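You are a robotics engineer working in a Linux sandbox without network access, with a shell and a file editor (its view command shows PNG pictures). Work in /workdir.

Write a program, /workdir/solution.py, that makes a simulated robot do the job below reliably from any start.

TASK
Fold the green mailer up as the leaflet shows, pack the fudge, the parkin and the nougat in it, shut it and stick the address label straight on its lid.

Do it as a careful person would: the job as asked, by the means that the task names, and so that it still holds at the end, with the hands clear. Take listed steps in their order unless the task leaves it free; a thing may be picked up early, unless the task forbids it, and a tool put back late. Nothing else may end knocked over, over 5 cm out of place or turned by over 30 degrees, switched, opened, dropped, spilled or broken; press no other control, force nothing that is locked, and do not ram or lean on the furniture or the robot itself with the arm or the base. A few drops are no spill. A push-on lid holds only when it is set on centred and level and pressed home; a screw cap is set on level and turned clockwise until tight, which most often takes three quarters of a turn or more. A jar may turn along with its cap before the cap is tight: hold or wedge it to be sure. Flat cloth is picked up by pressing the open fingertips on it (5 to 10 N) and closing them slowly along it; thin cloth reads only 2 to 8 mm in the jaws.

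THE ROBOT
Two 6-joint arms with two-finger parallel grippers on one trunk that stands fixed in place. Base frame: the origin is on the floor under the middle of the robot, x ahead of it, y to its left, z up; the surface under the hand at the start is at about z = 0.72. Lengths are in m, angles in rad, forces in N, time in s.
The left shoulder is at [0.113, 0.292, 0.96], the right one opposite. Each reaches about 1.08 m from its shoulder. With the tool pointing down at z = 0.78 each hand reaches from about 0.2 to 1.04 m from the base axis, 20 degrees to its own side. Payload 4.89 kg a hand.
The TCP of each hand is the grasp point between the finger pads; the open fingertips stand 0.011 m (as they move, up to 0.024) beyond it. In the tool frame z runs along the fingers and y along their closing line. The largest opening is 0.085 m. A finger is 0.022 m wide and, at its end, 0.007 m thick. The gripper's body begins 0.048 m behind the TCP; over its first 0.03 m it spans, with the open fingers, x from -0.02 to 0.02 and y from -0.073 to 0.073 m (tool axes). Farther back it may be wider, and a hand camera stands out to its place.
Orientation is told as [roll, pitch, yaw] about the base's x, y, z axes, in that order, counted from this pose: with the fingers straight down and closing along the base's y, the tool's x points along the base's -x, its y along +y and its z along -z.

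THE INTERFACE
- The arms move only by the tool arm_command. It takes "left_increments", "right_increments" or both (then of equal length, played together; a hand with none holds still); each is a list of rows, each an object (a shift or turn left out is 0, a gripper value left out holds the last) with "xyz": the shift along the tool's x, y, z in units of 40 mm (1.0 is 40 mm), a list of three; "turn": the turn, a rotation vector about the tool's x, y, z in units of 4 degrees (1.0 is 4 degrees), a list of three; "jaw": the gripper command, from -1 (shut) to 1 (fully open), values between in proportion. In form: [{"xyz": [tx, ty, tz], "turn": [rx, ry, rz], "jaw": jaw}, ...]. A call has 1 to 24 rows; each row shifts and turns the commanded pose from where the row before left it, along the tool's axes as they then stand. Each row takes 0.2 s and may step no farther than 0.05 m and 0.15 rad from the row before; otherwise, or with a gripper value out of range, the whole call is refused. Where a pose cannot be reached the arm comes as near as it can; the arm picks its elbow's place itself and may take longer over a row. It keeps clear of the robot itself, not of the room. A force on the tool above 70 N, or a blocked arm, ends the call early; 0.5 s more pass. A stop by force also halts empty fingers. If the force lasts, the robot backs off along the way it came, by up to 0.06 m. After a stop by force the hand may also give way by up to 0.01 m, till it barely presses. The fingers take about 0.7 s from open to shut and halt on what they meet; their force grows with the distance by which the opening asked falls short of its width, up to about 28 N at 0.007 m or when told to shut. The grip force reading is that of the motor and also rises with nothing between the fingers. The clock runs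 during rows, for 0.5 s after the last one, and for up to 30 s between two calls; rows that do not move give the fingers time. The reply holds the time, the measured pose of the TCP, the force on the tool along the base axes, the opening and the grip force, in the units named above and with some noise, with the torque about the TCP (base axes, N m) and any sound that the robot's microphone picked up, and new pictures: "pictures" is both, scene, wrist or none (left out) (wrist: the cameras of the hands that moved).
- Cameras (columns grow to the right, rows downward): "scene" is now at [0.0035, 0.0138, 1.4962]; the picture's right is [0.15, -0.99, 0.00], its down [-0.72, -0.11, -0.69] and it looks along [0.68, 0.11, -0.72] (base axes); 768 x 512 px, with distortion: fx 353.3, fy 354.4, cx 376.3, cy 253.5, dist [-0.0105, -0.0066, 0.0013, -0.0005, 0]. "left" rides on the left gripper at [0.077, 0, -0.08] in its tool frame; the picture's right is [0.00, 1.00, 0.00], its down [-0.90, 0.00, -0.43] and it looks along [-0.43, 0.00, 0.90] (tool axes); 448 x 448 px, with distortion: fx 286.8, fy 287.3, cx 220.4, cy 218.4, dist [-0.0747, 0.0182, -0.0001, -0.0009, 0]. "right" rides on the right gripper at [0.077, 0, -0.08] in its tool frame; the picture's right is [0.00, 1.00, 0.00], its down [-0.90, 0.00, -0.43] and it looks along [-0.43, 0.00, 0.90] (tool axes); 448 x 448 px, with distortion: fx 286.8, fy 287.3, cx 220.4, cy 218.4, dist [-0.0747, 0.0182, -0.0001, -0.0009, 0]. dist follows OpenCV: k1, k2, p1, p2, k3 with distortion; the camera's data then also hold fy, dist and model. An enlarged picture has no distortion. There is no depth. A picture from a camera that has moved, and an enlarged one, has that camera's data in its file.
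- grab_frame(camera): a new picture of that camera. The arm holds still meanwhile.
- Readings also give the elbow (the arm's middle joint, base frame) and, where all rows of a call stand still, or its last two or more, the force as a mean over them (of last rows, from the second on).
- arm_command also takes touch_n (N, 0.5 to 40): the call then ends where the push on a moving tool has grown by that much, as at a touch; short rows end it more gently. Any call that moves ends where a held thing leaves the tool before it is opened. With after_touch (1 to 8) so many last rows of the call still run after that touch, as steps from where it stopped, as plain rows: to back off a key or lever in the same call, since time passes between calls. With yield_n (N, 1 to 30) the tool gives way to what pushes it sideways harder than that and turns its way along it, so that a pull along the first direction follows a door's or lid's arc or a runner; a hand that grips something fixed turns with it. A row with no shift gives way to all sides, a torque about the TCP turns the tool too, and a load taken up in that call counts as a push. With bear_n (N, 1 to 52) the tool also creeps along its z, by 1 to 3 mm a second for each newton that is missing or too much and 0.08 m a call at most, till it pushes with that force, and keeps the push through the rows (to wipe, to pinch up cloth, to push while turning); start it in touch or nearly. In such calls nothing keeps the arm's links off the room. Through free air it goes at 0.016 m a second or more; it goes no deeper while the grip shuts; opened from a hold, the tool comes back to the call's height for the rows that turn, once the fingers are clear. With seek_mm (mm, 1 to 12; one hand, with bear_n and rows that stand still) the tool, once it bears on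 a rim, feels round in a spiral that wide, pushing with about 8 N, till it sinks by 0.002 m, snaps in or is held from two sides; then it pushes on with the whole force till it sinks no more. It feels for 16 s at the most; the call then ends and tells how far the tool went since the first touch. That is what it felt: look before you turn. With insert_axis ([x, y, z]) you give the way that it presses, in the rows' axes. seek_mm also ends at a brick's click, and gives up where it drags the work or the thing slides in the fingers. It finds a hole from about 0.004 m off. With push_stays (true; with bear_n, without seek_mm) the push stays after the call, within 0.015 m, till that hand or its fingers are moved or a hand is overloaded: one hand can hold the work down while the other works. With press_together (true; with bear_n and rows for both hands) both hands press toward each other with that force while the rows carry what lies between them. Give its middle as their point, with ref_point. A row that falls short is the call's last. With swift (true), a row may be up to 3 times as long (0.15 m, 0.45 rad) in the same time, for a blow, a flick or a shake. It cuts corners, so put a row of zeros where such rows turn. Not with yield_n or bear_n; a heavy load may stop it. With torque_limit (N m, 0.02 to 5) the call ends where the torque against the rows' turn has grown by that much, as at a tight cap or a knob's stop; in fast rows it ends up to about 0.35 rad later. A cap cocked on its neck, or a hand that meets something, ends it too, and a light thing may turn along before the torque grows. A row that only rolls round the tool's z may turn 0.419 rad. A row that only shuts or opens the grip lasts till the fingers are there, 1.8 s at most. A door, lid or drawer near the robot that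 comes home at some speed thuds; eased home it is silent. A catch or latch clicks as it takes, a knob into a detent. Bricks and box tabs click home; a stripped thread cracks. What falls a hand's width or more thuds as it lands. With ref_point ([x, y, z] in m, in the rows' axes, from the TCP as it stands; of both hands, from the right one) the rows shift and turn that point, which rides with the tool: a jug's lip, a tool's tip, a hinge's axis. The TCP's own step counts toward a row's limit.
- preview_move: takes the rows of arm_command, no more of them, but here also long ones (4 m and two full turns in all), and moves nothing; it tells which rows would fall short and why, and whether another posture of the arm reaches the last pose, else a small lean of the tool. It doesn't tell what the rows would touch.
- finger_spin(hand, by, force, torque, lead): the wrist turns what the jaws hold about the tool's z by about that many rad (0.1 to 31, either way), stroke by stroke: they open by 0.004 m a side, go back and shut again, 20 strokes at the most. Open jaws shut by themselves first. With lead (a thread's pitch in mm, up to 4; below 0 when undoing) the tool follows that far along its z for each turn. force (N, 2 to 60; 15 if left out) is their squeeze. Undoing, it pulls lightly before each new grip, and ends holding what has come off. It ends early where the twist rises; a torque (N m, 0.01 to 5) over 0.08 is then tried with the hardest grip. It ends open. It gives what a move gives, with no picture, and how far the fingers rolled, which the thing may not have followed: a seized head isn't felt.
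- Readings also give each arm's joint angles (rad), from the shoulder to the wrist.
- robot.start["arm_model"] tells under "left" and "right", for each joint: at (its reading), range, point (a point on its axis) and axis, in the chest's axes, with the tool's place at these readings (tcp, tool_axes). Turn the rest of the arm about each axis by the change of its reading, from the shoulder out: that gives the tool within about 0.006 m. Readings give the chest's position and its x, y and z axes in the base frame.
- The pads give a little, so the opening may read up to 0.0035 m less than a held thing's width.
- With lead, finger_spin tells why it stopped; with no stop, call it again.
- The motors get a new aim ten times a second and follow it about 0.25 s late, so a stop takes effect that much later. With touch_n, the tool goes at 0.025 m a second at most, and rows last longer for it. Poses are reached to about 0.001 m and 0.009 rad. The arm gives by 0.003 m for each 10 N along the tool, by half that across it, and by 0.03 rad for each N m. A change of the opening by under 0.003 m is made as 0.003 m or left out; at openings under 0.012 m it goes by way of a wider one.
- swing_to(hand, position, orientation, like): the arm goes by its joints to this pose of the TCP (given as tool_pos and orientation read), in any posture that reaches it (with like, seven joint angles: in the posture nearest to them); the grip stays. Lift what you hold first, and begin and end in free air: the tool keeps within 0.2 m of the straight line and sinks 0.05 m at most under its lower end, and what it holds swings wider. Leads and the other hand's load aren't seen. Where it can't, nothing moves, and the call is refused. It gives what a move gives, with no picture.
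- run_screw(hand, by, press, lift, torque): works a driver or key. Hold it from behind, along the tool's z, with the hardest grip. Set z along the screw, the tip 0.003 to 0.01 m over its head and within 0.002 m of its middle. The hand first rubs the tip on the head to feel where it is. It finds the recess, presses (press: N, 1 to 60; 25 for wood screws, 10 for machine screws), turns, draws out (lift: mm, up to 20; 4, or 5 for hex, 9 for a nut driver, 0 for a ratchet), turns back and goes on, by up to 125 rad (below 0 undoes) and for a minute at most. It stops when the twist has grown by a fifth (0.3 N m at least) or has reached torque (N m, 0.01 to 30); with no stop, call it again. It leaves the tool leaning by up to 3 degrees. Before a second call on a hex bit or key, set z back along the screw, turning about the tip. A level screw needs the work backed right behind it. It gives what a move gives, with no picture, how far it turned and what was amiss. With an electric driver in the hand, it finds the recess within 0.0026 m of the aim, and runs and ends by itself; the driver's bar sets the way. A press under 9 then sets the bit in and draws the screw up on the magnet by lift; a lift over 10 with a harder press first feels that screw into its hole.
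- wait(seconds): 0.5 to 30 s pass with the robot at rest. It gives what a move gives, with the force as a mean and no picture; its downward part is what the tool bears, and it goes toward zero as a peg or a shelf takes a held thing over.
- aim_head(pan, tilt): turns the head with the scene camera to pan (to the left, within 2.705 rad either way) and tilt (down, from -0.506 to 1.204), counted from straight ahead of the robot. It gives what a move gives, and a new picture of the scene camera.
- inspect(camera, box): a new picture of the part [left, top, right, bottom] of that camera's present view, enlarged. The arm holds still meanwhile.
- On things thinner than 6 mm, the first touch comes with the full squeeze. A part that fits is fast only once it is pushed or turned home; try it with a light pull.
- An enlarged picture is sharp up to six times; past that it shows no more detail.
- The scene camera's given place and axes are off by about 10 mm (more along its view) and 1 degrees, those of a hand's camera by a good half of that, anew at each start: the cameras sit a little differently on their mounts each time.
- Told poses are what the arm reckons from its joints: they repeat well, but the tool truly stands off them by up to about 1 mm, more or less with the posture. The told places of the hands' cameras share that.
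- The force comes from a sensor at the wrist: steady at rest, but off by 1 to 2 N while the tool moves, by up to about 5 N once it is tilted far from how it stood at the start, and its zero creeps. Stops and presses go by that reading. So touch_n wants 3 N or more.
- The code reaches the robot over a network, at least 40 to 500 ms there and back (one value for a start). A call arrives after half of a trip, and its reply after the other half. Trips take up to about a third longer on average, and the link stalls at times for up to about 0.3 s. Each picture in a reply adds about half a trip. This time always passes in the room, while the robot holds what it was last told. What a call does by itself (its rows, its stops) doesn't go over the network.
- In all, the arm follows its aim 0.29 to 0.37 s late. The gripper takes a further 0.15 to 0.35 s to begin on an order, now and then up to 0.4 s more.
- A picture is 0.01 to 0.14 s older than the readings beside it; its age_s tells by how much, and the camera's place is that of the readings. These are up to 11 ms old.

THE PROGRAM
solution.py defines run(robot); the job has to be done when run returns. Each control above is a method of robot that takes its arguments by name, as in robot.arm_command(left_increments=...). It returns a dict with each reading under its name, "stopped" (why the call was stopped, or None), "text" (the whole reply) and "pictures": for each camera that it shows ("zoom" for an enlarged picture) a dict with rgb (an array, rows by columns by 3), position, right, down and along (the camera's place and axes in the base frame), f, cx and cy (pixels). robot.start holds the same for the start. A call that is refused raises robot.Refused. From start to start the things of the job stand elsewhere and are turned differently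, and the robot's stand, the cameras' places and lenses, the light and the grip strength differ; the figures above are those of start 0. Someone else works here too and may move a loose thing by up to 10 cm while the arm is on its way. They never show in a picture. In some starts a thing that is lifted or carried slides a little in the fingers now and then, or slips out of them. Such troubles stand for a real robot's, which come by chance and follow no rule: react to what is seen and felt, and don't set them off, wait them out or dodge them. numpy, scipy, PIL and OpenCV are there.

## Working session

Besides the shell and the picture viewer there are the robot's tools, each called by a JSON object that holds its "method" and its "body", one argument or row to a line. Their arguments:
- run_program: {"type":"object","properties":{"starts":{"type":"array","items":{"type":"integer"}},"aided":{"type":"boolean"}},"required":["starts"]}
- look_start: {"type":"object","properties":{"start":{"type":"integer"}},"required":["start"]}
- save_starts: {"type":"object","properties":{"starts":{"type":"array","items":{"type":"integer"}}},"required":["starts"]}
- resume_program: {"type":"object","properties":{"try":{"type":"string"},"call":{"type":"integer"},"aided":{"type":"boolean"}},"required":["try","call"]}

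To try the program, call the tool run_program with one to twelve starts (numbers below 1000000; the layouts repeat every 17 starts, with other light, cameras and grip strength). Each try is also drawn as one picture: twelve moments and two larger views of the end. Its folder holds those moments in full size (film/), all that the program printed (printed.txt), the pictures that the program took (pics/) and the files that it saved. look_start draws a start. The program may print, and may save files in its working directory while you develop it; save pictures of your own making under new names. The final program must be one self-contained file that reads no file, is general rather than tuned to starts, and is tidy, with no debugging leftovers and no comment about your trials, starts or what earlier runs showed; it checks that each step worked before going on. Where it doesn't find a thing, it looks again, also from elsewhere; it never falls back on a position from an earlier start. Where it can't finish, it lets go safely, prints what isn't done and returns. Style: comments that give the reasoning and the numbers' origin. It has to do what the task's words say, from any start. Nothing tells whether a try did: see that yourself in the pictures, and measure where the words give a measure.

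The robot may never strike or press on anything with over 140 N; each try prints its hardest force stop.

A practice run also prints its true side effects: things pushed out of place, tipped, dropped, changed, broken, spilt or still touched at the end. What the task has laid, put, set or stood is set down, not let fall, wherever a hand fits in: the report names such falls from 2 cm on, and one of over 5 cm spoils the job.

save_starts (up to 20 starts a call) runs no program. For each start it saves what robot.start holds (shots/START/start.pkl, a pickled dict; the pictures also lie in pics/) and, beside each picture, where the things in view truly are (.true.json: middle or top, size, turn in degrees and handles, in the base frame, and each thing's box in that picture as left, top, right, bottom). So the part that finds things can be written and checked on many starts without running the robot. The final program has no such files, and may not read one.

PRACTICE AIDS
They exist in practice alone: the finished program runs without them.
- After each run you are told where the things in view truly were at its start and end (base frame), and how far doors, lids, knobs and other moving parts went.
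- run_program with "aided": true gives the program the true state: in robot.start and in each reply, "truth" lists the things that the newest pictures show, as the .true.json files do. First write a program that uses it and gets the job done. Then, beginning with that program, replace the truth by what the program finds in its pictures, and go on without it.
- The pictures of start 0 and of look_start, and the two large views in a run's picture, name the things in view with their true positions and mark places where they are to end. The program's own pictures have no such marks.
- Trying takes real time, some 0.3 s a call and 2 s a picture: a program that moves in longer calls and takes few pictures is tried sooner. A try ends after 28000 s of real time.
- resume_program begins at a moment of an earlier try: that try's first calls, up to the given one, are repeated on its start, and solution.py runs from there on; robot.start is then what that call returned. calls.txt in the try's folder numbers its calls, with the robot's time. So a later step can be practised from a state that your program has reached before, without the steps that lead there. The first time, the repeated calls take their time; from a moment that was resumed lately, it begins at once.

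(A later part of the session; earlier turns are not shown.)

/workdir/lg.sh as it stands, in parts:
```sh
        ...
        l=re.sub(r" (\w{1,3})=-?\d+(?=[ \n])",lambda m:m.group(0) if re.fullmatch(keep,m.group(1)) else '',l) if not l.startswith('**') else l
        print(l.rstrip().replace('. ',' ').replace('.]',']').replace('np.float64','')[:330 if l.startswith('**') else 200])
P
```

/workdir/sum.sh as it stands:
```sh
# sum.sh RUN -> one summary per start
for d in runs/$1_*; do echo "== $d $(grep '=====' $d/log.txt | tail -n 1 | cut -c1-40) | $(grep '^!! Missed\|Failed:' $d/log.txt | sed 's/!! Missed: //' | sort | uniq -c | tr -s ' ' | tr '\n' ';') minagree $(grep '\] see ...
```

{"method": "run_program", "body": {
  "starts": [37,38,39,40,41,42,43,45,46,47,50,51],
  "aided": true
}}

```text
start 37: the program ran to its end; ended at 964 s after 465 calls; force stops 0; side effects: none; picture: runs/066_start37/film.png
truly, at the start (base frame, m): green mailer middle [0.637, 0.134, 0.721], turned 127.0 degrees; fudge middle [0.734, 0.418, 0.728], turned -176.0 degrees; green mailer inside top [0.634, 0.132, 0.723], turned 127.0 degrees; parkin middle [0.857, 0.217, 0.728], turned -87.0 degrees; nougat middle [0.798, 0.533, 0.728], turned -154.0 degrees; address label middle [0.625, -0.342, 0.795], turned -127.0 degrees; green mailer left lid wing middle [0.551, -0.082, 0.721], turned to 0.0 degrees (shut 90.0, open 0.0); green mailer right front ear middle [0.638, 0.297, 0.721], turned to -0.0 degrees (shut 90.0, open 0.0); green mailer left back ear middle [0.636, -0.028, 0.721], turned to 0.0 degrees (shut 90.0, open 0.0); green mailer right inner wall middle [0.504, 0.309, 0.721], turned to 0.0 degrees (shut 90.0, open 0.0); green mailer right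 wall top middle [0.528, 0.277, 0.721], turned to 0.0 degrees (shut 90.0, open 0.0); green mailer lid middle [0.479, 0.013, 0.721], turned to -0.0 degrees (shut 90.0, open 0.0); green mailer tuck flap middle [0.403, -0.044, 0.721], turned to -0.0 degrees (shut 90.0, open 0.0); green mailer right outer wall middle [0.552, 0.246, 0.721], turned to 0.0 degrees (shut 90.0, open 0.0); green mailer back wall middle [0.557, 0.073, 0.721], turned to -0.0 degrees (shut 90.0, open 0.0); label feeder middle [0.655, -0.364, 0.757], turned -127.0 degrees
truly, at the end (base frame, m): green mailer middle [0.482, 0.045, 0.721], turned -97.0 degrees; address label middle [0.482, 0.028, 0.794], turned -97.0 degrees; label feeder middle [0.655, -0.364, 0.757], turned -127.0 degrees
truly, parts that move: green mailer left lid wing turns from 90 (shut) to 0 (open) degrees: 0 at the start, 0 to 164.2 on the way, 97.6 at the end; green mailer right front ear turns from 90 (shut) to 0 (open) degrees: -0 at the start, -12.9 to 143.9 on the way, 89.6 at the end; green mailer left back ear turns from 90 (shut) to 0 (open) degrees: 0 at the start, -9 to 145.6 on the way, 89.6 at the end; green mailer right inner wall turns from 90 (shut) to 0 (open) degrees: 0 at the start, 0 to 109.4 on the way, 95.4 at the end; green mailer right wall top turns from 90 (shut) to 0 (open) degrees: 0 at the start, 0 to 93.7 on the way, 84.1 at the end; green mailer lid turns from 90 (shut) to 0 (open) degrees: -0 at the start, -2.3 to 91.5 on the way, 91.5 at the end; green mailer tuck flap turns from 90 (shut) to 0 (open) degrees: -0 at the start, -0 to 111 on the way, 88.1 at the end; green mailer right outer wall turns from 90 (shut) to 0 (open) degrees: 0 at the start, 0 to 90.3 on the way, 89.7 at the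 end

start 38: the program ran to its end; ended at 972 s after 485 calls; force stops 0; side effects: none; picture: runs/066_start38/film.png
truly, at the start (base frame, m): green mailer middle [0.669, -0.073, 0.721], turned -178.0 degrees; fudge middle [0.725, 0.219, 0.728], turned -57.0 degrees; green mailer inside top [0.67, -0.077, 0.723], turned -178.0 degrees; parkin middle [0.956, 0.102, 0.728], turned 69.0 degrees; nougat middle [0.851, 0.148, 0.728], turned -84.0 degrees; address label middle [0.717, -0.502, 0.795], turned -61.0 degrees; green mailer lid middle [0.677, -0.273, 0.721], turned to -0.0 degrees (shut 90.0, open 0.0); green mailer right lid wing middle [0.557, -0.278, 0.721], turned to 0.0 degrees (shut 90.0, open 0.0); green mailer back wall middle [0.673, -0.174, 0.721], turned to -0.0 degrees (shut 90.0, open 0.0); green mailer right back ear middle [0.544, -0.177, 0.721], turned to 0.0 degrees (shut 90.0, open 0.0); green mailer tuck flap middle [0.68, -0.368, 0.721], turned to -0.0 degrees (shut 90.0, open 0.0); green mailer left lid wing middle [0.796, -0.269, 0.721], turned to 0.0 degrees (shut 90.0, open 0.0); green mailer left back ear middle [0.802, -0.168, 0.721], turned to 0.0 degrees (shut 90.0, open 0.0); green mailer right outer wall middle [0.529, -0.079, 0.721], turned to 0.0 degrees (shut 90.0, open 0.0); label feeder middle [0.75, -0.484, 0.757], turned -61.0 degrees; green mailer front wall middle [0.666, 0.027, 0.721], turned to 0.0 degrees (shut 90.0, open 0.0)
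truly, at the end (base frame, m): green mailer middle [0.482, 0.004, 0.721], turned -90.0 degrees; address label middle [0.483, -0.014, 0.794], turned -90.0 degrees
truly, parts that move: green mailer lid turns from 90 (shut) to 0 (open) degrees: -0 at the start, -2.3 to 91.5 on the way, 91.5 at the end; green mailer right lid wing turns from 90 (shut) to 0 (open) degrees: 0 at the start, 0 to 162.1 on the way, 96.4 at the end; green mailer back wall turns from 90 (shut) to 0 (open) degrees: -0 at the start, -0 to 140.4 on the way, 90.6 at the end; green mailer right back ear turns from 90 (shut) to 0 (open) degrees: 0 at the start, -0.8 to 146.3 on the way, 89.6 at the end; green mailer tuck flap turns from 90 (shut) to 0 (open) degrees: -0 at the start, -0 to 111.5 on the way, 88.1 at the end; green mailer left lid wing turns from 90 (shut) to 0 (open) degrees: 0 at the start, 0 to 161 on the way, 95.3 at the end; green mailer left back ear turns from 90 (shut) to 0 (open) degrees: 0 at the start, -9.2 to 143.5 on the way, 89.6 at the end; green mailer right outer wall turns from 90 (shut) to 0 (open) degrees: 0 at the start, 0 to 90.3 on the way, 89.7 at the end

start 39: the program ran to its end; ended at 717 s after 389 calls; force stops 0; side effects: tuck nougat was dropped, not set down; nougat was let fall 5 cm into its place; picture: runs/066_start39/film.png
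truly, at the start (base frame, m): green mailer middle [0.822, -0.105, 0.721], turned 100.0 degrees; fudge middle [0.54, 0.13, 0.728], turned 91.0 degrees; green mailer inside top [0.818, -0.106, 0.723], turned 100.0 degrees; parkin middle [0.801, 0.267, 0.728], turned 141.0 degrees; nougat middle [0.652, 0.203, 0.728], turned -138.0 degrees; address label middle [0.763, -0.472, 0.795], turned -52.0 degrees; green mailer left lid wing middle [0.645, -0.256, 0.721], turned to 0.0 degrees (shut 90.0, open 0.0); green mailer lid middle [0.626, -0.138, 0.721], turned to -0.0 degrees (shut 90.0, open 0.0); green mailer tuck flap middle [0.532, -0.154, 0.721], turned to -0.0 degrees (shut 90.0, open 0.0); green mailer left back ear middle [0.746, -0.249, 0.721], turned to 0.0 degrees (shut 90.0, open 0.0); green mailer back wall middle [0.723, -0.122, 0.721], turned to -0.0 degrees (shut 90.0, open 0.0); label feeder middle [0.793, -0.45, 0.757], turned -52.0 degrees; green mailer left outer wall middle [0.846, -0.243, 0.721], turned to 0.0 degrees (shut 90.0, open 0.0); green mailer right lid wing middle [0.605, -0.021, 0.721], turned to 0.0 degrees (shut 90.0, open 0.0); green mailer left wall top middle [0.852, -0.282, 0.721], turned to 0.0 degrees (shut 90.0, open 0.0); green mailer left inner wall middle [0.859, -0.321, 0.721], turned to 0.0 degrees (shut 90.0, open 0.0)
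truly, at the end (base frame, m): green mailer middle [0.492, -0.14, 0.721], turned -90.0 degrees; fudge middle [0.495, -0.143, 0.731], turned -180.0 degrees; green mailer inside top [0.496, -0.14, 0.723], turned -90.0 degrees; parkin middle [0.495, -0.142, 0.747], turned 179.0 degrees; nougat middle [0.476, -0.011, 0.728], turned -179.0 degrees; address label middle [0.763, -0.472, 0.795], turned -52.0 degrees; green mailer right lid wing middle [0.557, -0.259, 0.857], turned to 0.1 degrees (shut 90.0, open 0.0); green mailer right wall top middle [0.492, -0.24, 0.795], turned to 80.3 degrees (shut 90.0, open 0.0); green mailer right front ear middle [0.457, -0.24, 0.757], turned to 89.6 degrees (shut 90.0, open 0.0); green mailer right outer wall middle [0.492, -0.243, 0.758], turned to 89.7 degrees (shut 90.0, open 0.0); green mailer right inner wall middle [0.492, -0.236, 0.76], turned to 99.1 degrees (shut 90.0, open 0.0); green mailer right back ear middle [0.528, -0.24, 0.757], turned to 89.6 degrees (shut 90.0, open 0.0); green mailer tuck flap middle [0.557, -0.14, 0.952], turned to 1.1 degrees (shut 90.0, open 0.0)
truly, parts that move: green mailer left lid wing turns from 90 (shut) to 0 (open) degrees: 0 at the start, 0 to 0.3 on the way, 0.3 at the end; green mailer lid turns from 90 (shut) to 0 (open) degrees: -0 at the start, -0 to 11.8 on the way, 0.3 at the end; green mailer tuck flap turns from 90 (shut) to 0 (open) degrees: -0 at the start, -0 to 4.8 on the way, 1.1 at the end; green mailer left back ear turns from 90 (shut) to 0 (open) degrees: 0 at the start, -9.4 to 137.9 on the way, 89.6 at the end; green mailer back wall turns from 90 (shut) to 0 (open) degrees: -0 at the start, -0 to 140.5 on the way, 89.4 at the end; green mailer left outer wall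 turns from 90 (shut) to 0 (open) degrees: 0 at the start, -0.1 to 90.3 on the way, 89.6 at the end; green mailer right lid wing turns from 90 (shut) to 0 (open) degrees: 0 at the start, 0 to 0.1 on the way, 0.1 at the end; green mailer left wall top turns from 90 (shut) to 0 (open) degrees: 0 at the start, 0 to 99.7 on the way, 85.9 at the end
FAILED Failed('the nougat is not to be seen')

start 40: the program ran to its end; ended at 902 s after 434 calls; force stops 0; side effects: none; picture: runs/066_start40/film.png
truly, at the start (base frame, m): green mailer middle [0.613, 0.027, 0.721], turned 59.0 degrees; fudge middle [0.707, 0.342, 0.728], turned 169.0 degrees; green mailer inside top [0.609, 0.029, 0.723], turned 59.0 degrees; parkin middle [0.7, 0.5, 0.728], turned -179.0 degrees; nougat middle [0.849, 0.387, 0.728], turned 131.0 degrees; address label middle [0.631, -0.26, 0.795], turned -119.0 degrees; green mailer left outer wall middle [0.541, -0.093, 0.721], turned to 0.0 degrees (shut 90.0, open 0.0); green mailer left wall top middle [0.52, -0.127, 0.721], turned to 0.0 degrees (shut 90.0, open 0.0); green mailer left inner wall middle [0.5, -0.161, 0.721], turned to 0.0 degrees (shut 90.0, open 0.0); green mailer left front ear middle [0.632, -0.134, 0.721], turned to -0.0 degrees (shut 90.0, open 0.0); green mailer left back ear middle [0.461, -0.033, 0.721], turned to 0.0 degrees (shut 90.0, open 0.0); label feeder middle [0.664, -0.277, 0.757], turned -119.0 degrees; green mailer front wall middle [0.699, -0.024, 0.721], turned to 0.0 degrees (shut 90.0, open 0.0); green mailer back wall middle [0.526, 0.079, 0.721], turned to -0.0 degrees (shut 90.0, open 0.0); green mailer right inner wall middle [0.725, 0.215, 0.721], turned to 0.0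 degrees (shut 90.0, open 0.0); green mailer right lid wing middle [0.502, 0.232, 0.721], turned to 0.0 degrees (shut 90.0, open 0.0)
truly, at the end (base frame, m): green mailer middle [0.484, 0.086, 0.721], turned -103.0 degrees; address label middle [0.483, 0.068, 0.794], turned -103.0 degrees; green mailer left wall top middle [0.507, 0.184, 0.795], turned to 81.6 degrees (shut 90.0, open 0.0); green mailer left front ear middle [0.473, 0.192, 0.757], turned to 89.6 degrees (shut 90.0, open 0.0)
truly, parts that move: green mailer left outer wall turns from 90 (shut) to 0 (open) degrees: 0 at the start, -0.1 to 90.3 on the way, 89.7 at the end; green mailer left wall top turns from 90 (shut) to 0 (open) degrees: 0 at the start, 0 to 99.8 on the way, 81.6 at the end; green mailer left inner wall turns from 90 (shut) to 0 (open) degrees: 0 at the start, 0 to 108.6 on the way, 97.7 at the end; green mailer left front ear turns from 90 (shut) to 0 (open) degrees: -0 at the start, -11 to 145.6 on the way, 89.6 at the end; green mailer left back ear turns from 90 (shut) to 0 (open) degrees: 0 at the start, -8.8 to 144 on the way, 89.6 at the end; green mailer front wall turns from 90 (shut) to 0 (open) degrees: 0 at the start, 0 to 140.4 on the way, 89.4 at the end; green mailer back wall turns from 90 (shut) to 0 (open) degrees: -0 at the start, -0 to 140.2 on the way, 90.6 at the end; green mailer right inner wall turns from 90 (shut) to 0 (open) degrees: 0 at the start, 0 to 109.7 on the way, 97.4 at the end

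start 41: the program ran to its end; ended at 976 s after 461 calls; force stops 0; side effects: none; picture: runs/066_start41/film.png
truly, at the start (base frame, m): green mailer middle [0.679, -0.105, 0.721], turned 64.0 degrees; fudge middle [0.812, 0.266, 0.728], turned 82.0 degrees; green mailer inside top [0.675, -0.103, 0.723], turned 64.0 degrees; parkin middle [0.91, 0.312, 0.728], turned -86.0 degrees; nougat middle [0.912, 0.149, 0.728], turned -83.0 degrees; address label middle [0.849, -0.454, 0.795], turned -97.0 degrees; green mailer left front ear middle [0.711, -0.264, 0.721], turned to -0.0 degrees (shut 90.0, open 0.0); green mailer left outer wall middle [0.617, -0.23, 0.721], turned to 0.0 degrees (shut 90.0, open 0.0); green mailer left wall top middle [0.599, -0.266, 0.721], turned to 0.0 degrees (shut 90.0, open 0.0); green mailer left inner wall middle [0.582, -0.301, 0.721], turned to 0.0 degrees (shut 90.0, open 0.0); green mailer front wall middle [0.769, -0.149, 0.721], turned to 0.0 degrees (shut 90.0, open 0.0); green mailer left back ear middle [0.533, -0.176, 0.721], turned to 0.0 degrees (shut 90.0, open 0.0); green mailer back wall middle [0.589, -0.06, 0.721], turned to -0.0 degrees (shut 90.0, open 0.0); green mailer right lid wing middle [0.553, 0.091, 0.721], turned to 0.0 degrees (shut 90.0, open 0.0); label feeder middle [0.886, -0.459, 0.757], turned -97.0 degrees; green mailer right front ear middle [0.825, -0.033, 0.721], turned to -0.0 degrees (shut 90.0, open 0.0)
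truly, at the end (base frame, m): green mailer middle [0.484, 0.005, 0.721], turned -90.0 degrees; address label middle [0.486, -0.013, 0.794], turned -90.0 degrees
truly, parts that move: green mailer left front ear turns from 90 (shut) to 0 (open) degrees: -0 at the start, -11.7 to 143.3 on the way, 89.6 at the end; green mailer left outer wall turns from 90 (shut) to 0 (open) degrees: 0 at the start, -0.1 to 90.3 on the way, 89.6 at the end; green mailer left wall top turns from 90 (shut) to 0 (open) degrees: 0 at the start, 0 to 99.8 on the way, 85.9 at the end; green mailer left inner wall turns from 90 (shut) to 0 (open) degrees: 0 at the start, 0 to 108.4 on the way, 93.5 at the end; green mailer front wall turns from 90 (shut) to 0 (open) degrees: 0 at the start, 0 to 140.7 on the way, 89.4 at the end; green mailer left back ear turns from 90 (shut) to 0 (open) degrees: 0 at the start, -9.8 to 146 on the way, 89.6 at the end; green mailer back wall turns from 90 (shut) to 0 (open) degrees: -0 at the start, -0 to 140.7 on the way, 90.6 at the end; green mailer right lid wing turns from 90 (shut) to 0 (open) degrees: 0 at the start, 0 to 162.2 on the way, 96.6 at the end

start 42: the program ran to its end; ended at 968 s after 446 calls; force stops 0; side effects: none; picture: runs/066_start42/film.png
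truly, at the start (base frame, m): green mailer middle [0.67, -0.096, 0.721], turned 131.0 degrees; fudge middle [0.534, 0.347, 0.728], turned 170.0 degrees; green mailer inside top [0.667, -0.099, 0.723], turned 131.0 degrees; parkin middle [0.776, 0.218, 0.728], turned 2.0 degrees; nougat middle [0.712, 0.418, 0.728], turned 78.0 degrees; address label middle [0.717, -0.42, 0.795], turned -96.0 degrees; green mailer back wall middle [0.594, -0.163, 0.721], turned to -0.0 degrees (shut 90.0, open 0.0); green mailer lid middle [0.52, -0.228, 0.721], turned to -0.0 degrees (shut 90.0, open 0.0); green mailer left back ear middle [0.681, -0.258, 0.721], turned to 0.0 degrees (shut 90.0, open 0.0); green mailer left lid wing middle [0.599, -0.318, 0.721], turned to 0.0 degrees (shut 90.0, open 0.0); green mailer right back ear middle [0.511, -0.065, 0.721], turned to 0.0 degrees (shut 90.0, open 0.0); green mailer left outer wall middle [0.763, -0.201, 0.721], turned to 0.0 degrees (shut 90.0, open 0.0); green mailer right lid wing middle [0.441, -0.138, 0.721], turned to 0.0 degrees (shut 90.0, open 0.0); green mailer tuck flap middle [0.449, -0.291, 0.721], turned to -0.0 degrees (shut 90.0, open 0.0); green mailer left wall top middle [0.789, -0.231, 0.721], turned to 0.0 degrees (shut 90.0, open 0.0); green mailer right outer wall middle [0.578, 0.009, 0.721], turned to 0.0 degrees (shut 90.0, open 0.0)
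truly, at the end (base frame, m): green mailer middle [0.484, 0.002, 0.721], turned -90.0 degrees; address label middle [0.485, -0.015, 0.794], turned -90.0 degrees
truly, parts that move: green mailer back wall turns from 90 (shut) to 0 (open) degrees: -0 at the start, -0 to 140.3 on the way, 90.6 at the end; green mailer lid turns from 90 (shut) to 0 (open) degrees: -0 at the start, -2.4 to 91.5 on the way, 91.5 at the end; green mailer left back ear turns from 90 (shut) to 0 (open) degrees: 0 at the start, -8.8 to 143.9 on the way, 89.6 at the end; green mailer left lid wing turns from 90 (shut) to 0 (open) degrees: 0 at the start, 0 to 162.1 on the way, 96.6 at the end; green mailer right back ear turns from 90 (shut) to 0 (open) degrees: 0 at the start, -0.8 to 148.8 on the way, 89.6 at the end; green mailer left outer wall turns from 90 (shut) to 0 (open) degrees: 0 at the start, -0.1 to 90.3 on the way, 89.7 at the end; green mailer right lid wing turns from 90 (shut) to 0 (open) degrees: 0 at the start, 0 to 162.8 on the way, 96.8 at the end; green mailer tuck flap turns from 90 (shut) to 0 (open) degrees: -0 at the start, -0 to 113.7 on the way, 88.1 at the end

start 43: the program ran to its end; ended at 881 s after 446 calls; force stops 0; side effects: none; picture: runs/066_start43/film.png
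truly, at the start (base frame, m): green mailer middle [0.701, 0.139, 0.721], turned 161.0 degrees; fudge middle [0.681, 0.388, 0.728], turned 142.0 degrees; green mailer inside top [0.699, 0.135, 0.723], turned 161.0 degrees; parkin middle [0.721, 0.535, 0.728], turned 2.0 degrees; nougat middle [0.832, 0.443, 0.728], turned -60.0 degrees; address label middle [0.855, -0.322, 0.795], turned -119.0 degrees; green mailer lid middle [0.635, -0.05, 0.721], turned to -0.0 degrees (shut 90.0, open 0.0); green mailer tuck flap middle [0.604, -0.14, 0.721], turned to -0.0 degrees (shut 90.0, open 0.0); green mailer left lid wing middle [0.748, -0.089, 0.721], turned to 0.0 degrees (shut 90.0, open 0.0); green mailer back wall middle [0.668, 0.044, 0.721], turned to -0.0 degrees (shut 90.0, open 0.0); green mailer right lid wing middle [0.522, -0.011, 0.721], turned to 0.0 degrees (shut 90.0, open 0.0); green mailer left back ear middle [0.79, 0.003, 0.721], turned to 0.0 degrees (shut 90.0, open 0.0); green mailer right back ear middle [0.546, 0.087, 0.721], turned to 0.0 degrees (shut 90.0, open 0.0); green mailer left outer wall middle [0.833, 0.093, 0.721], turned to 0.0 degrees (shut 90.0, open 0.0); green mailer right front ear middle [0.611, 0.275, 0.721], turned to -0.0 degrees (shut 90.0, open 0.0); green mailer right outer wall middle [0.568, 0.185, 0.721], turned to 0.0 degrees (shut 90.0, open 0.0)
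truly, at the end (base frame, m): green mailer middle [0.48, 0.006, 0.721], turned -91.0 degrees; address label middle [0.48, -0.01, 0.794], turned -92.0 degrees
truly, parts that move: green mailer lid turns from 90 (shut) to 0 (open) degrees: -0 at the start, -2.5 to 91.5 on the way, 91.5 at the end; green mailer tuck flap turns from 90 (shut) to 0 (open) degrees: -0 at the start, -0 to 109.5 on the way, 88.1 at the end; green mailer left lid wing turns from 90 (shut) to 0 (open) degrees: 0 at the start, 0 to 160.4 on the way, 95.2 at the end; green mailer back wall turns from 90 (shut) to 0 (open) degrees: -0 at the start, -0 to 140.4 on the way, 90.6 at the end; green mailer right lid wing turns from 90 (shut) to 0 (open) degrees: 0 at the start, 0 to 162.8 on the way, 96.4 at the end; green mailer left back ear turns from 90 (shut) to 0 (open) degrees: 0 at the start, -9.2 to 142.8 on the way, 89.6 at the end; green mailer right back ear turns from 90 (shut) to 0 (open) degrees: 0 at the start, -0.8 to 147.1 on the way, 89.6 at the end; green mailer left outer wall turns from 90 (shut) to 0 (open) degrees: 0 at the start, -0.1 to 90.3 on the way, 89.7 at the end

start 45: the program ran to its end; ended at 941 s after 491 calls; force stops 0; side effects: none; picture: runs/066_start45/film.png
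truly, at the start (base frame, m): green mailer middle [0.473, 0.053, 0.721], turned -151.0 degrees; fudge middle [0.538, 0.366, 0.728], turned 111.0 degrees; green mailer inside top [0.475, 0.049, 0.723], turned -151.0 degrees; parkin middle [0.814, 0.197, 0.728], turned 99.0 degrees; nougat middle [0.702, 0.399, 0.728], turned 104.0 degrees; address label middle [0.745, -0.392, 0.795], turned -62.0 degrees; green mailer tuck flap middle [0.617, -0.204, 0.721], turned to -0.0 degrees (shut 90.0, open 0.0); green mailer left lid wing middle [0.674, -0.063, 0.721], turned to 0.0 degrees (shut 90.0, open 0.0); green mailer lid middle [0.57, -0.121, 0.721], turned to -0.0 degrees (shut 90.0, open 0.0); green mailer back wall middle [0.522, -0.035, 0.721], turned to -0.0 degrees (shut 90.0, open 0.0); green mailer left back ear middle [0.633, 0.029, 0.721], turned to 0.0 degrees (shut 90.0, open 0.0); green mailer right lid wing middle [0.466, -0.18, 0.721], turned to 0.0 degrees (shut 90.0, open 0.0); label feeder middle [0.777, -0.375, 0.757], turned -62.0 degrees; green mailer right back ear middle [0.409, -0.097, 0.721], turned to 0.0 degrees (shut 90.0, open 0.0); green mailer left outer wall middle [0.595, 0.121, 0.721], turned to 0.0 degrees (shut 90.0, open 0.0); green mailer left wall top middle [0.63, 0.141, 0.721], turned to 0.0 degrees (shut 90.0, open 0.0)
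truly, at the end (base frame, m): green mailer middle [0.484, 0.005, 0.721], turned -90.0 degrees; address label middle [0.485, -0.013, 0.794], turned -91.0 degrees
truly, parts that move: green mailer tuck flap turns from 90 (shut) to 0 (open) degrees: -0 at the start, -0 to 113.3 on the way, 88.1 at the end; green mailer left lid wing turns from 90 (shut) to 0 (open) degrees: 0 at the start, 0 to 162.4 on the way, 96.6 at the end; green mailer lid turns from 90 (shut) to 0 (open) degrees: -0 at the start, -2.6 to 91.5 on the way, 91.5 at the end; green mailer back wall turns from 90 (shut) to 0 (open) degrees: -0 at the start, -0 to 140.3 on the way, 90.6 at the end; green mailer left back ear turns from 90 (shut) to 0 (open) degrees: 0 at the start, -8.9 to 143.6 on the way, 89.6 at the end; green mailer right lid wing turns from 90 (shut) to 0 (open) degrees: 0 at the start, 0 to 163.1 on the way, 96.6 at the end; green mailer right back ear turns from 90 (shut) to 0 (open) degrees: 0 at the start, -0.8 to 147.7 on the way, 89.6 at the end; green mailer left outer wall turns from 90 (shut) to 0 (open) degrees: 0 at the start, -0.1 to 90.3 on the way, 89.7 at the end

start 46: the program ran to its end; ended at 927 s after 435 calls; force stops 0; side effects: none; picture: runs/066_start46/film.png
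truly, at the start (base frame, m): green mailer middle [0.62, -0.034, 0.721], turned 139.0 degrees; fudge middle [0.616, 0.228, 0.728], turned 98.0 degrees; green mailer inside top [0.618, -0.037, 0.723], turned 139.0 degrees; parkin middle [0.744, 0.27, 0.728], turned -150.0 degrees; nougat middle [0.824, 0.43, 0.728], turned 26.0 degrees; address label middle [0.697, -0.416, 0.795], turned -61.0 degrees; label feeder middle [0.729, -0.398, 0.757], turned -61.0 degrees; green mailer left back ear middle [0.653, -0.194, 0.721], turned to 0.0 degrees (shut 90.0, open 0.0); green mailer left inner wall middle [0.786, -0.177, 0.721], turned to 0.0 degrees (shut 90.0, open 0.0); green mailer left wall top middle [0.757, -0.152, 0.721], turned to 0.0 degrees (shut 90.0, open 0.0); green mailer left lid wing middle [0.581, -0.264, 0.721], turned to 0.0 degrees (shut 90.0, open 0.0); green mailer left outer wall middle [0.726, -0.126, 0.721], turned to 0.0 degrees (shut 90.0, open 0.0); green mailer back wall middle [0.555, -0.111, 0.721], turned to -0.0 degrees (shut 90.0, open 0.0); green mailer left front ear middle [0.783, -0.043, 0.721], turned to -0.0 degrees (shut 90.0, open 0.0); green mailer lid middle [0.49, -0.186, 0.721], turned to -0.0 degrees (shut 90.0, open 0.0); green mailer tuck flap middle [0.428, -0.258, 0.721], turned to -0.0 degrees (shut 90.0, open 0.0)
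truly, at the end (base frame, m): green mailer middle [0.482, 0.009, 0.721], turned -91.0 degrees; address label middle [0.697, -0.416, 0.795], turned -61.0 degrees
truly, parts that move: green mailer left back ear turns from 90 (shut) to 0 (open) degrees: 0 at the start, -9.4 to 142 on the way, 89.6 at the end; green mailer left inner wall turns from 90 (shut) to 0 (open) degrees: 0 at the start, 0 to 108.5 on the way, 96 at the end; green mailer left wall top turns from 90 (shut) to 0 (open) degrees: 0 at the start, 0 to 99.8 on the way, 83.4 at the end; green mailer left lid wing turns from 90 (shut) to 0 (open) degrees: 0 at the start, 0 to 159.9 on the way, 94.4 at the end; green mailer left outer wall turns from 90 (shut) to 0 (open) degrees: 0 at the start, -0.1 to 90.3 on the way, 89.7 at the end; green mailer back wall turns from 90 (shut) to 0 (open) degrees: -0 at the start, -0 to 140.5 on the way, 91 at the end; green mailer left front ear turns from 90 (shut) to 0 (open) degrees: -0 at the start, -11.4 to 144.7 on the way, 89.6 at the end; green mailer lid turns from 90 (shut) to 0 (open) degrees: -0 at the start, -2.4 to 90.6 on the way, 90.6 at the end
FAILED Failed('the label does not come off the feeder')

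start 47: the program ran to its end; ended at 943 s after 450 calls; force stops 0; side effects: none; picture: runs/066_start47/film.png
truly, at the start (base frame, m): green mailer middle [0.633, 0.07, 0.721], turned -147.0 degrees; fudge middle [0.658, 0.487, 0.728], turned -156.0 degrees; green mailer inside top [0.635, 0.067, 0.723], turned -147.0 degrees; parkin middle [0.715, 0.327, 0.728], turned -128.0 degrees; nougat middle [0.909, 0.397, 0.728], turned -7.0 degrees; address label middle [0.862, -0.232, 0.795], turned -118.0 degrees; green mailer right back ear middle [0.58, -0.084, 0.721], turned to 0.0 degrees (shut 90.0, open 0.0); green mailer right wall top middle [0.483, -0.029, 0.721], turned to 0.0 degrees (shut 90.0, open 0.0); green mailer right outer wall middle [0.516, -0.007, 0.721], turned to 0.0 degrees (shut 90.0, open 0.0); green mailer right lid wing middle [0.643, -0.162, 0.721], turned to 0.0 degrees (shut 90.0, open 0.0); green mailer right inner wall middle [0.45, -0.05, 0.721], turned to 0.0 degrees (shut 90.0, open 0.0); green mailer back wall middle [0.688, -0.014, 0.721], turned to -0.0 degrees (shut 90.0, open 0.0); green mailer lid middle [0.743, -0.096, 0.721], turned to -0.0 degrees (shut 90.0, open 0.0); green mailer right front ear middle [0.471, 0.082, 0.721], turned to -0.0 degrees (shut 90.0, open 0.0); green mailer left front ear middle [0.686, 0.224, 0.721], turned to -0.0 degrees (shut 90.0, open 0.0); green mailer front wall middle [0.578, 0.154, 0.721], turned to 0.0 degrees (shut 90.0, open 0.0)
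truly, at the end (base frame, m): green mailer middle [0.482, 0.005, 0.721], turned -90.0 degrees; address label middle [0.483, -0.015, 0.794], turned -90.0 degrees
truly, parts that move: green mailer right back ear turns from 90 (shut) to 0 (open) degrees: 0 at the start, -0.8 to 146.8 on the way, 89.6 at the end; green mailer right wall top turns from 90 (shut) to 0 (open) degrees: 0 at the start, 0 to 93.4 on the way, 84 at the end; green mailer right outer wall turns from 90 (shut) to 0 (open) degrees: 0 at the start, 0 to 90.3 on the way, 89.7 at the end; green mailer right lid wing turns from 90 (shut) to 0 (open) degrees: 0 at the start, 0 to 160.5 on the way, 95.5 at the end; green mailer right inner wall turns from 90 (shut) to 0 (open) degrees: 0 at the start, 0 to 109.9 on the way, 95.4 at the end; green mailer back wall turns from 90 (shut) to 0 (open) degrees: -0 at the start, -0 to 140.2 on the way, 90.6 at the end; green mailer lid turns from 90 (shut) to 0 (open) degrees: -0 at the start, -2.5 to 91.5 on the way, 91.5 at the end; green mailer right front ear turns from 90 (shut) to 0 (open) degrees: -0 at the start, -11.5 to 145.5 on the way, 89.6 at the end

start 50: the program ran to its end; ended at 920 s after 444 calls; force stops 0; side effects: none; picture: runs/066_start50/film.png
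truly, at the start (base frame, m): green mailer middle [0.534, 0.113, 0.721], turned -15.0 degrees; fudge middle [0.486, 0.531, 0.728], turned 149.0 degrees; green mailer inside top [0.535, 0.117, 0.723], turned -15.0 degrees; parkin middle [0.789, 0.434, 0.728], turned -81.0 degrees; nougat middle [0.784, 0.57, 0.728], turned -13.0 degrees; address label middle [0.589, -0.242, 0.795], turned -123.0 degrees; green mailer left lid wing middle [0.472, 0.338, 0.721], turned to 0.0 degrees (shut 90.0, open 0.0); green mailer tuck flap middle [0.612, 0.397, 0.721], turned to -0.0 degrees (shut 90.0, open 0.0); green mailer lid middle [0.587, 0.306, 0.721], turned to -0.0 degrees (shut 90.0, open 0.0); green mailer front wall middle [0.507, 0.017, 0.721], turned to 0.0 degrees (shut 90.0, open 0.0); green mailer right front ear middle [0.632, -0.017, 0.721], turned to -0.0 degrees (shut 90.0, open 0.0); green mailer left back ear middle [0.436, 0.243, 0.721], turned to 0.0 degrees (shut 90.0, open 0.0); green mailer back wall middle [0.561, 0.21, 0.721], turned to -0.0 degrees (shut 90.0, open 0.0); green mailer right outer wall middle [0.669, 0.076, 0.721], turned to 0.0 degrees (shut 90.0, open 0.0); green mailer right wall top middle [0.707, 0.065, 0.721], turned to 0.0 degrees (shut 90.0, open 0.0); green mailer left front ear middle [0.383, 0.052, 0.721], turned to -0.0 degrees (shut 90.0, open 0.0)
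truly, at the end (base frame, m): green mailer middle [0.482, 0.126, 0.721], turned -110.0 degrees; address label middle [0.478, 0.111, 0.794], turned -111.0 degrees; green mailer left wall top middle [0.516, 0.22, 0.795], turned to 81.7 degrees (shut 90.0, open 0.0); green mailer left front ear middle [0.483, 0.232, 0.757], turned to 89.6 degrees (shut 90.0, open 0.0); green mailer left outer wall middle [0.518, 0.223, 0.758], turned to 89.7 degrees (shut 90.0, open 0.0); green mailer left inner wall middle [0.515, 0.216, 0.76], turned to 97.7 degrees (shut 90.0, open 0.0); green mailer left lid wing middle [0.514, 0.209, 0.765], turned to 96.2 degrees (shut 90.0, open 0.0); label feeder middle [0.619, -0.262, 0.757], turned -123.0 degrees
truly, parts that move: green mailer left lid wing turns from 90 (shut) to 0 (open) degrees: 0 at the start, 0 to 162 on the way, 96.2 at the end; green mailer tuck flap turns from 90 (shut) to 0 (open) degrees: -0 at the start, -0 to 110.8 on the way, 88.9 at the end; green mailer lid turns from 90 (shut) to 0 (open) degrees: -0 at the start, -2.4 to 91.5 on the way, 91.5 at the end; green mailer front wall turns from 90 (shut) to 0 (open) degrees: 0 at the start, 0 to 141.5 on the way, 89.4 at the end; green mailer right front ear turns from 90 (shut) to 0 (open) degrees: -0 at the start, -13.9 to 145.7 on the way, 89.6 at the end; green mailer left back ear turns from 90 (shut) to 0 (open) degrees: 0 at the start, -9.5 to 146.2 on the way, 89.6 at the end; green mailer back wall turns from 90 (shut) to 0 (open) degrees: -0 at the start, -0 to 140.6 on the way, 90.6 at the end; green mailer right outer wall turns from 90 (shut) to 0 (open) degrees: 0 at the start, 0 to 90.3 on the way, 89.7 at the end

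start 51: the program ran to its end; ended at 908 s after 428 calls; force stops 0; side effects: none; picture: runs/066_start51/film.png
truly, at the start (base frame, m): green mailer middle [0.65, 0.095, 0.721], turned -128.0 degrees; fudge middle [0.744, 0.534, 0.728], turned 142.0 degrees; green mailer inside top [0.653, 0.093, 0.723], turned -128.0 degrees; parkin middle [0.876, 0.477, 0.728], turned 165.0 degrees; nougat middle [0.885, 0.56, 0.728], turned 175.0 degrees; address label middle [0.806, -0.307, 0.795], turned -115.0 degrees; green mailer right outer wall middle [0.564, -0.015, 0.721], turned to 0.0 degrees (shut 90.0, open 0.0); green mailer right wall top middle [0.54, -0.047, 0.721], turned to 0.0 degrees (shut 90.0, open 0.0); green mailer right inner wall middle [0.516, -0.078, 0.721], turned to 0.0 degrees (shut 90.0, open 0.0); green mailer right back ear middle [0.65, -0.067, 0.721], turned to 0.0 degrees (shut 90.0, open 0.0); green mailer right front ear middle [0.493, 0.054, 0.721], turned to -0.0 degrees (shut 90.0, open 0.0); green mailer back wall middle [0.73, 0.034, 0.721], turned to -0.0 degrees (shut 90.0, open 0.0); green mailer front wall middle [0.571, 0.157, 0.721], turned to 0.0 degrees (shut 90.0, open 0.0); green mailer right lid wing middle [0.735, -0.121, 0.721], turned to 0.0 degrees (shut 90.0, open 0.0); green mailer lid middle [0.808, -0.027, 0.721], turned to -0.0 degrees (shut 90.0, open 0.0); green mailer left outer wall middle [0.736, 0.206, 0.721], turned to 0.0 degrees (shut 90.0, open 0.0)
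truly, at the end (base frame, m): green mailer middle [0.479, 0.003, 0.721], turned -90.0 degrees; address label middle [0.483, -0.014, 0.794], turned -90.0 degrees
truly, parts that move: green mailer right outer wall turns from 90 (shut) to 0 (open) degrees: 0 at the start, 0 to 90.3 on the way, 89.7 at the end; green mailer right wall top turns from 90 (shut) to 0 (open) degrees: 0 at the start, 0 to 93.2 on the way, 82.8 at the end; green mailer right inner wall turns from 90 (shut) to 0 (open) degrees: 0 at the start, 0 to 109.6 on the way, 96.6 at the end; green mailer right back ear turns from 90 (shut) to 0 (open) degrees: 0 at the start, -0.8 to 149 on the way, 89.6 at the end; green mailer right front ear turns from 90 (shut) to 0 (open) degrees: -0 at the start, -10.7 to 147.3 on the way, 89.6 at the end; green mailer back wall turns from 90 (shut) to 0 (open) degrees: -0 at the start, -0 to 140.3 on the way, 90.6 at the end; green mailer front wall turns from 90 (shut) to 0 (open) degrees: 0 at the start, 0 to 140.2 on the way, 89.4 at the end; green mailer right lid wing turns from 90 (shut) to 0 (open) degrees: 0 at the start, 0 to 162.2 on the way, 96.6 at the end
```

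```bash
cd /workdir; sh sum.sh 066; grep -n '=====' runs/066_start39/log.txt | tail -5 | cut -c1-100; grep '=====' runs/066_start46/log.txt | tail -3 | cut -c1-100
```

```text
== runs/066_start37 ===== DONE 465 963.8 |  minagree 0.75  (([-0.9, 1.2, 0. ]), (-0.1)) 
== runs/066_start38 ===== DONE 485 972.1 |  2 it had to be drawn out; minagree 0.77  (([0. , 0.4, 0. ]), (-0.2)) 
== runs/066_start39     log(f'===== {k} {name} (call {g.n},  |  1 <run_path>.Failed: the nougat is not to be seen; 1 the hand met something; minagree 0.82  
== runs/066_start40 ===== DONE 434 902.1 |  minagree 0.74  (([1.4, 1.9, 0. ]), (-0.3)) 
== runs/066_start41 ===== DONE 461 975.8 |  minagree 0.7  (([-0.1, 2.3, 0. ]), (-0.0)) 
== runs/066_start42 ===== DONE 446 967.8 |  minagree 0.77  (([-1.2, 0.4, 0. ]), (-0.1)) 
== runs/066_start43 ===== DONE 446 880.9 |  1 it slipped from the fingers; minagree 0.75  (([-1.6, 0.1, 0. ]), (-0.2)) 
== runs/066_start45 ===== DONE 491 940.9 |  1 it slipped from the fingers; minagree 0.81  (([-0.5, 0.5, 0. ]), (-0.3)) 
== runs/066_start46     log(f'===== {k} {name} (call {g.n},  |  1 <run_path>.Failed: the label does not come off the feeder; 4 it is no longer there; minagree 0.74  
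== runs/066_start47 ===== DONE 450 943.2 |  minagree 0.71  (([2.1, 0.9, 0. ]), (0.2)) 
== runs/066_start50 ===== DONE 444 919.7 |  1 the grip did not take; minagree 0.74  (([-2.4, 0.9, 0. ]), (-0.6)) 
== runs/066_start51 ===== DONE 428 907.6 |  minagree 0.74  (([-1.1, 2.8, 0. ]), (0.1)) 
279:===== 8 packing the fudge (call 304, 589s)
303:===== 9 packing the parkin (call 324, 620s)
328:===== 10 packing the nougat (call 345, 652s)
375:===== FAILED Traceback (most recent call last):
377:    log(f'===== {k} {name} (call {g.n}, {g.reading["t"]:.0f}s)'); step()
===== 15 the label (call 399, 874s)
===== FAILED Traceback (most recent call last):
    log(f'===== {k} {name} (call {g.n}, {g.reading["t"]:.0f}s)'); step()
```

```bash
cd /workdir && awk '/===== 10 /{f=1} f' runs/066_start39/log.txt | grep -v 'travel<park' | sed -E "s/ (f|b|l|lfe|lbe|rfe|rbe|ro|rt|ri|lo|lt|li|lw|rw|tf)=-?[0-9]+//g; s/\. / /g; s/np.float64//g" | cut -c1-190 | head -90
```

```text
===== 10 packing the nougat (call 345, 652s)
** [348] find_sweet: ('nougat', 'scene', ('[690.2 368.4 720 ] 185.6', 'true-found [9.8 1.6 8 ] -1.6 tilt 0'))
[349 658s] travel<pick<pack |l [-377 185.2 141.1] e=[-1 -0.9 1.1] F=[-0.9 -0.1 0.4] o=85.2 bw=89 liw=96 low=90 lwt=83 box=[-6 -2 1.],-1.6,0
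** [350] find_sweet: ('nougat', 'left', ('[700  370.6 720 ] 5.8', 'true-found [ 0  -0.6  8 ] -1.8 tilt 0'))
[351 659s] pick<pack |l [-379.8 195.6 48.3] e=[-1.5 -0.2 1.3] F=[0.1 0.1 0.6] o=66.5 bw=89 liw=96 low=90 lwt=83 box=[-6 -2 1.],-1.6,0
[352 661s] come_down<pick<pack STOP |l [-379.9 195.7 16 ] e=[-1.6 -0.1 -0 ] F=[ 0.2 -0.3 1.3] o=66.5 bw=89 liw=96 low=90 lwt=83 box=[-6 -2 1.],-1.6,0
!! Missed: the hand met something
!! pick: Missed the hand met something
[353 662s] insist<let_up<withdraw |l [-379.9 195.3 35.4] e=[-1.6 -0.5 -0.6] F=[-0.2 0.4 -0.2] o=66.5 bw=89 liw=96 low=90 lwt=83 box=[-6 -2 1.],-1.6,0
[354 663s] insist<let_up<withdraw |r [511.8 -85.5 322.6] e=[-0.1 -0.2 0.8] F=[ 0.3 -0.1 -1.5] o=0.0 bw=89 liw=96 low=90 lwt=83 box=[-6 -2 1.],-1.6,0
** [356] see: (np.float32(0.87), (('[489.7  -7.4 720 ] -90.4', 'true-found [-1.7  6.4  1 ] -1.6 tilt 0'), {'f': 90, 'b': 90, 'l': 1, 'lfe': 90, 'lbe': 90, 'rfe': 90, 'rbe': 90, 'ro': 90, 'rt
** [358] find_sweet: ('nougat', 'scene', ('[689.7 426.7 720 ] 187.4', 'true-found [11.3  1.3  8 ] -2.4 tilt 0'))
[359 670s] travel<pick<pack |l [-433.9 184.9 140.3] e=[ 0 -0 0.3] F=[-0.6 -0.5 0.6] o=85.2 liw=96 low=90 lwt=83 box=[-6 -2 1.],-1.6,0
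** [360] find_sweet: ('nougat', 'left', ('[701.3 428.8 720 ] 7.0', 'true-found [-0.3 -0.8  8 ] -2.0 tilt 0'))
[361 672s] pick<pack |l [-436.8 196.5 47.5] e=[-0.6 0 0.5] F=[0.3 0.8 0.9] o=66.5 liw=96 low=90 lwt=83 box=[-6 -2 1.],-1.6,0
[362 674s] come_down<pick<pack |l [-436.7 196.4 8.1] e=[-0.5 -0.1 1.1] F=[-0.3 0.1 1.2] o=66.5 liw=96 low=90 lwt=83 box=[-6 -2 1.],-1.6,0
[363 676s] jaws<pick<pack |l [-436.6 196.4 4.1] e=[-0.4 -0.1 1.3] F=[-0 0.5 3.1] o=47.3 liw=96 low=90 lwt=83 box=[-6 -2 1.],-1.6,0
[364 677s] pick<pack |l [-436.8 196 15.2] e=[-0.6 -0.5 0.4] F=[-0.4 -0 -0.8] o=46.8 liw=96 low=90 lwt=83 box=[-6 -2 1.],-1.6,0
** [364] pick: 
[365 680s] carry<bring_beside<pack |l [-265.1 9.3 33.3] e=[-0.1 -0.6 0.6] F=[-0.4 0.5 0 ] o=46.4 bw=89 fw=90 liw=96 low=90 lwt=83 box=[-6 -2 1.],-1.6,0
** [365] carry: 
** [366] check: ('[489.6  -7.6 720 ] -90.4', 'true-found [-1.6  6.6  1 ] -1.6 tilt 0')
[367 682s] carry<bring_beside<pack |l [-200 -7.8 33.5] e=[-0 0.1 0.8] F=[-0.7 -0.1 0 ] o=46.4 bw=89 fw=90 liw=96 low=90 lwt=83 box=[-7 -2 1.],-1.6,0
** [367] carry: 
** [368] find_sweet: ('nougat', 'left', (None, None))
** [368] slid: 0.0
[369 687s] carry<set_down<pack |l [ 1.6 -7.4 71.8] e=[ 0.6 0.4 25.5] F=[ -9.8 -10.8 57.5] o=52.0 bw=89 fw=90 liw=94 low=90 lwt=86 box=[127 2 1.],0.4,0
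** [369] carry: 
[370 688s] feel<set_down<pack STOP |l [ 2.2 -6.2 73.4] e=[ 0.8 1.6 28.1] F=[-2.4 -1.3 8.4] o=46.4 bw=89 fw=90 liw=94 low=90 lwt=86 box=[131 3 1.],0.4,0
[371 690s] jaws<set_down<pack |l [ 2.1 -6.4 76.5] e=[ 0.8 1.4 28.5] F=[-0.2 -0 0 ] o=60.0 bw=89 fw=90 liw=94 low=90 lwt=86 box=[132 3 1.],0.4,0
[372 691s] set_down<pack |l [ 0.2 -6.9 102.7] e=[-0.7 0.9 24.7] F=[-0.2 -0.2 -0.2] o=60.0 bw=89 fw=90 liw=94 low=90 lwt=86 box=[132 3 1.],0.4,0
[373 692s] pack |l [ -3.6 -21.8 174.8] e=[-4.1 0.1 24.7] F=[0 0 0.3] o=84.8 bw=89 fw=90 liw=94 low=90 lwt=86 box=[132 3 1.],0.4,0
** [374] find_sweet: ('nougat', 'left', (None, None))
[375 694s] pack |l [-268.1 -41.4 161.5] e=[-3.7 0.5 11.4] F=[-0.3 0.2 0.6] o=84.8 liw=94 low=90 lwt=86 row=90 rwt=80 box=[132 3 1.],0.4,0
** [378] find_sweet: ('nougat', 'scene', (None, None))
[379 701s] travel<look_down<find_sweet |l [ -1.6 -16.5 324.7] e=[-11.1 -1.1 24.7] F=[-0.5 0.1 -0.1] o=85.2 fw=90 liw=94 low=90 lwt=86 box=[132 3 1.],0.4,0
** [380] find_sweet: ('nougat', 'left', (None, None))
[381 704s] travel<look_down<overviews |l [-321.6 157.5 351.4] e=[-13.5 -0.9 11.4] F=[0.1 0.1 0 ] o=85.2 riw=99 row=90 rwt=80 box=[132 3 1.],0.4,0
** [384] find_sweet: ('nougat', 'scene', (None, None))
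[385 711s] travel<look_down<find_sweet |l [-32.8 32 323.5] e=[-11 -0.8 23.5] F=[-0.2 -0 0.3] o=85.2 bw=89 liw=94 low=90 lwt=86 box=[132 3 1.],0.4,0
** [386] find_sweet: ('nougat', 'left', (None, None))
[387 714s] travel<look_down<overviews |r [290.2 162.3 340.1] e=[-1.1 -0.1 0.1] F=[ 1.6 -0.3 -1 ] o=85.2 liw=94 low=90 lwt=86 rwt=80 box=[132 3 1.],0.4,0
===== FAILED Traceback (most recent call last):
  File "solution.py", line 2027, in run
    log(f'===== {k} {name} (call {g.n}, {g.reading["t"]:.0f}s)'); step()
                                                                  ~~~~^^
  File "solution.py", line 1693, in pack
    self.pick(name, self.find_sweet(name))
                    ~~~~~~~~~~~~~~~^^^^^^
  File "solution.py", line 1604, in find_sweet
    raise Failed(f'the {name} is not to be seen')
<run_path>.Failed: the nougat is not to be seen
```

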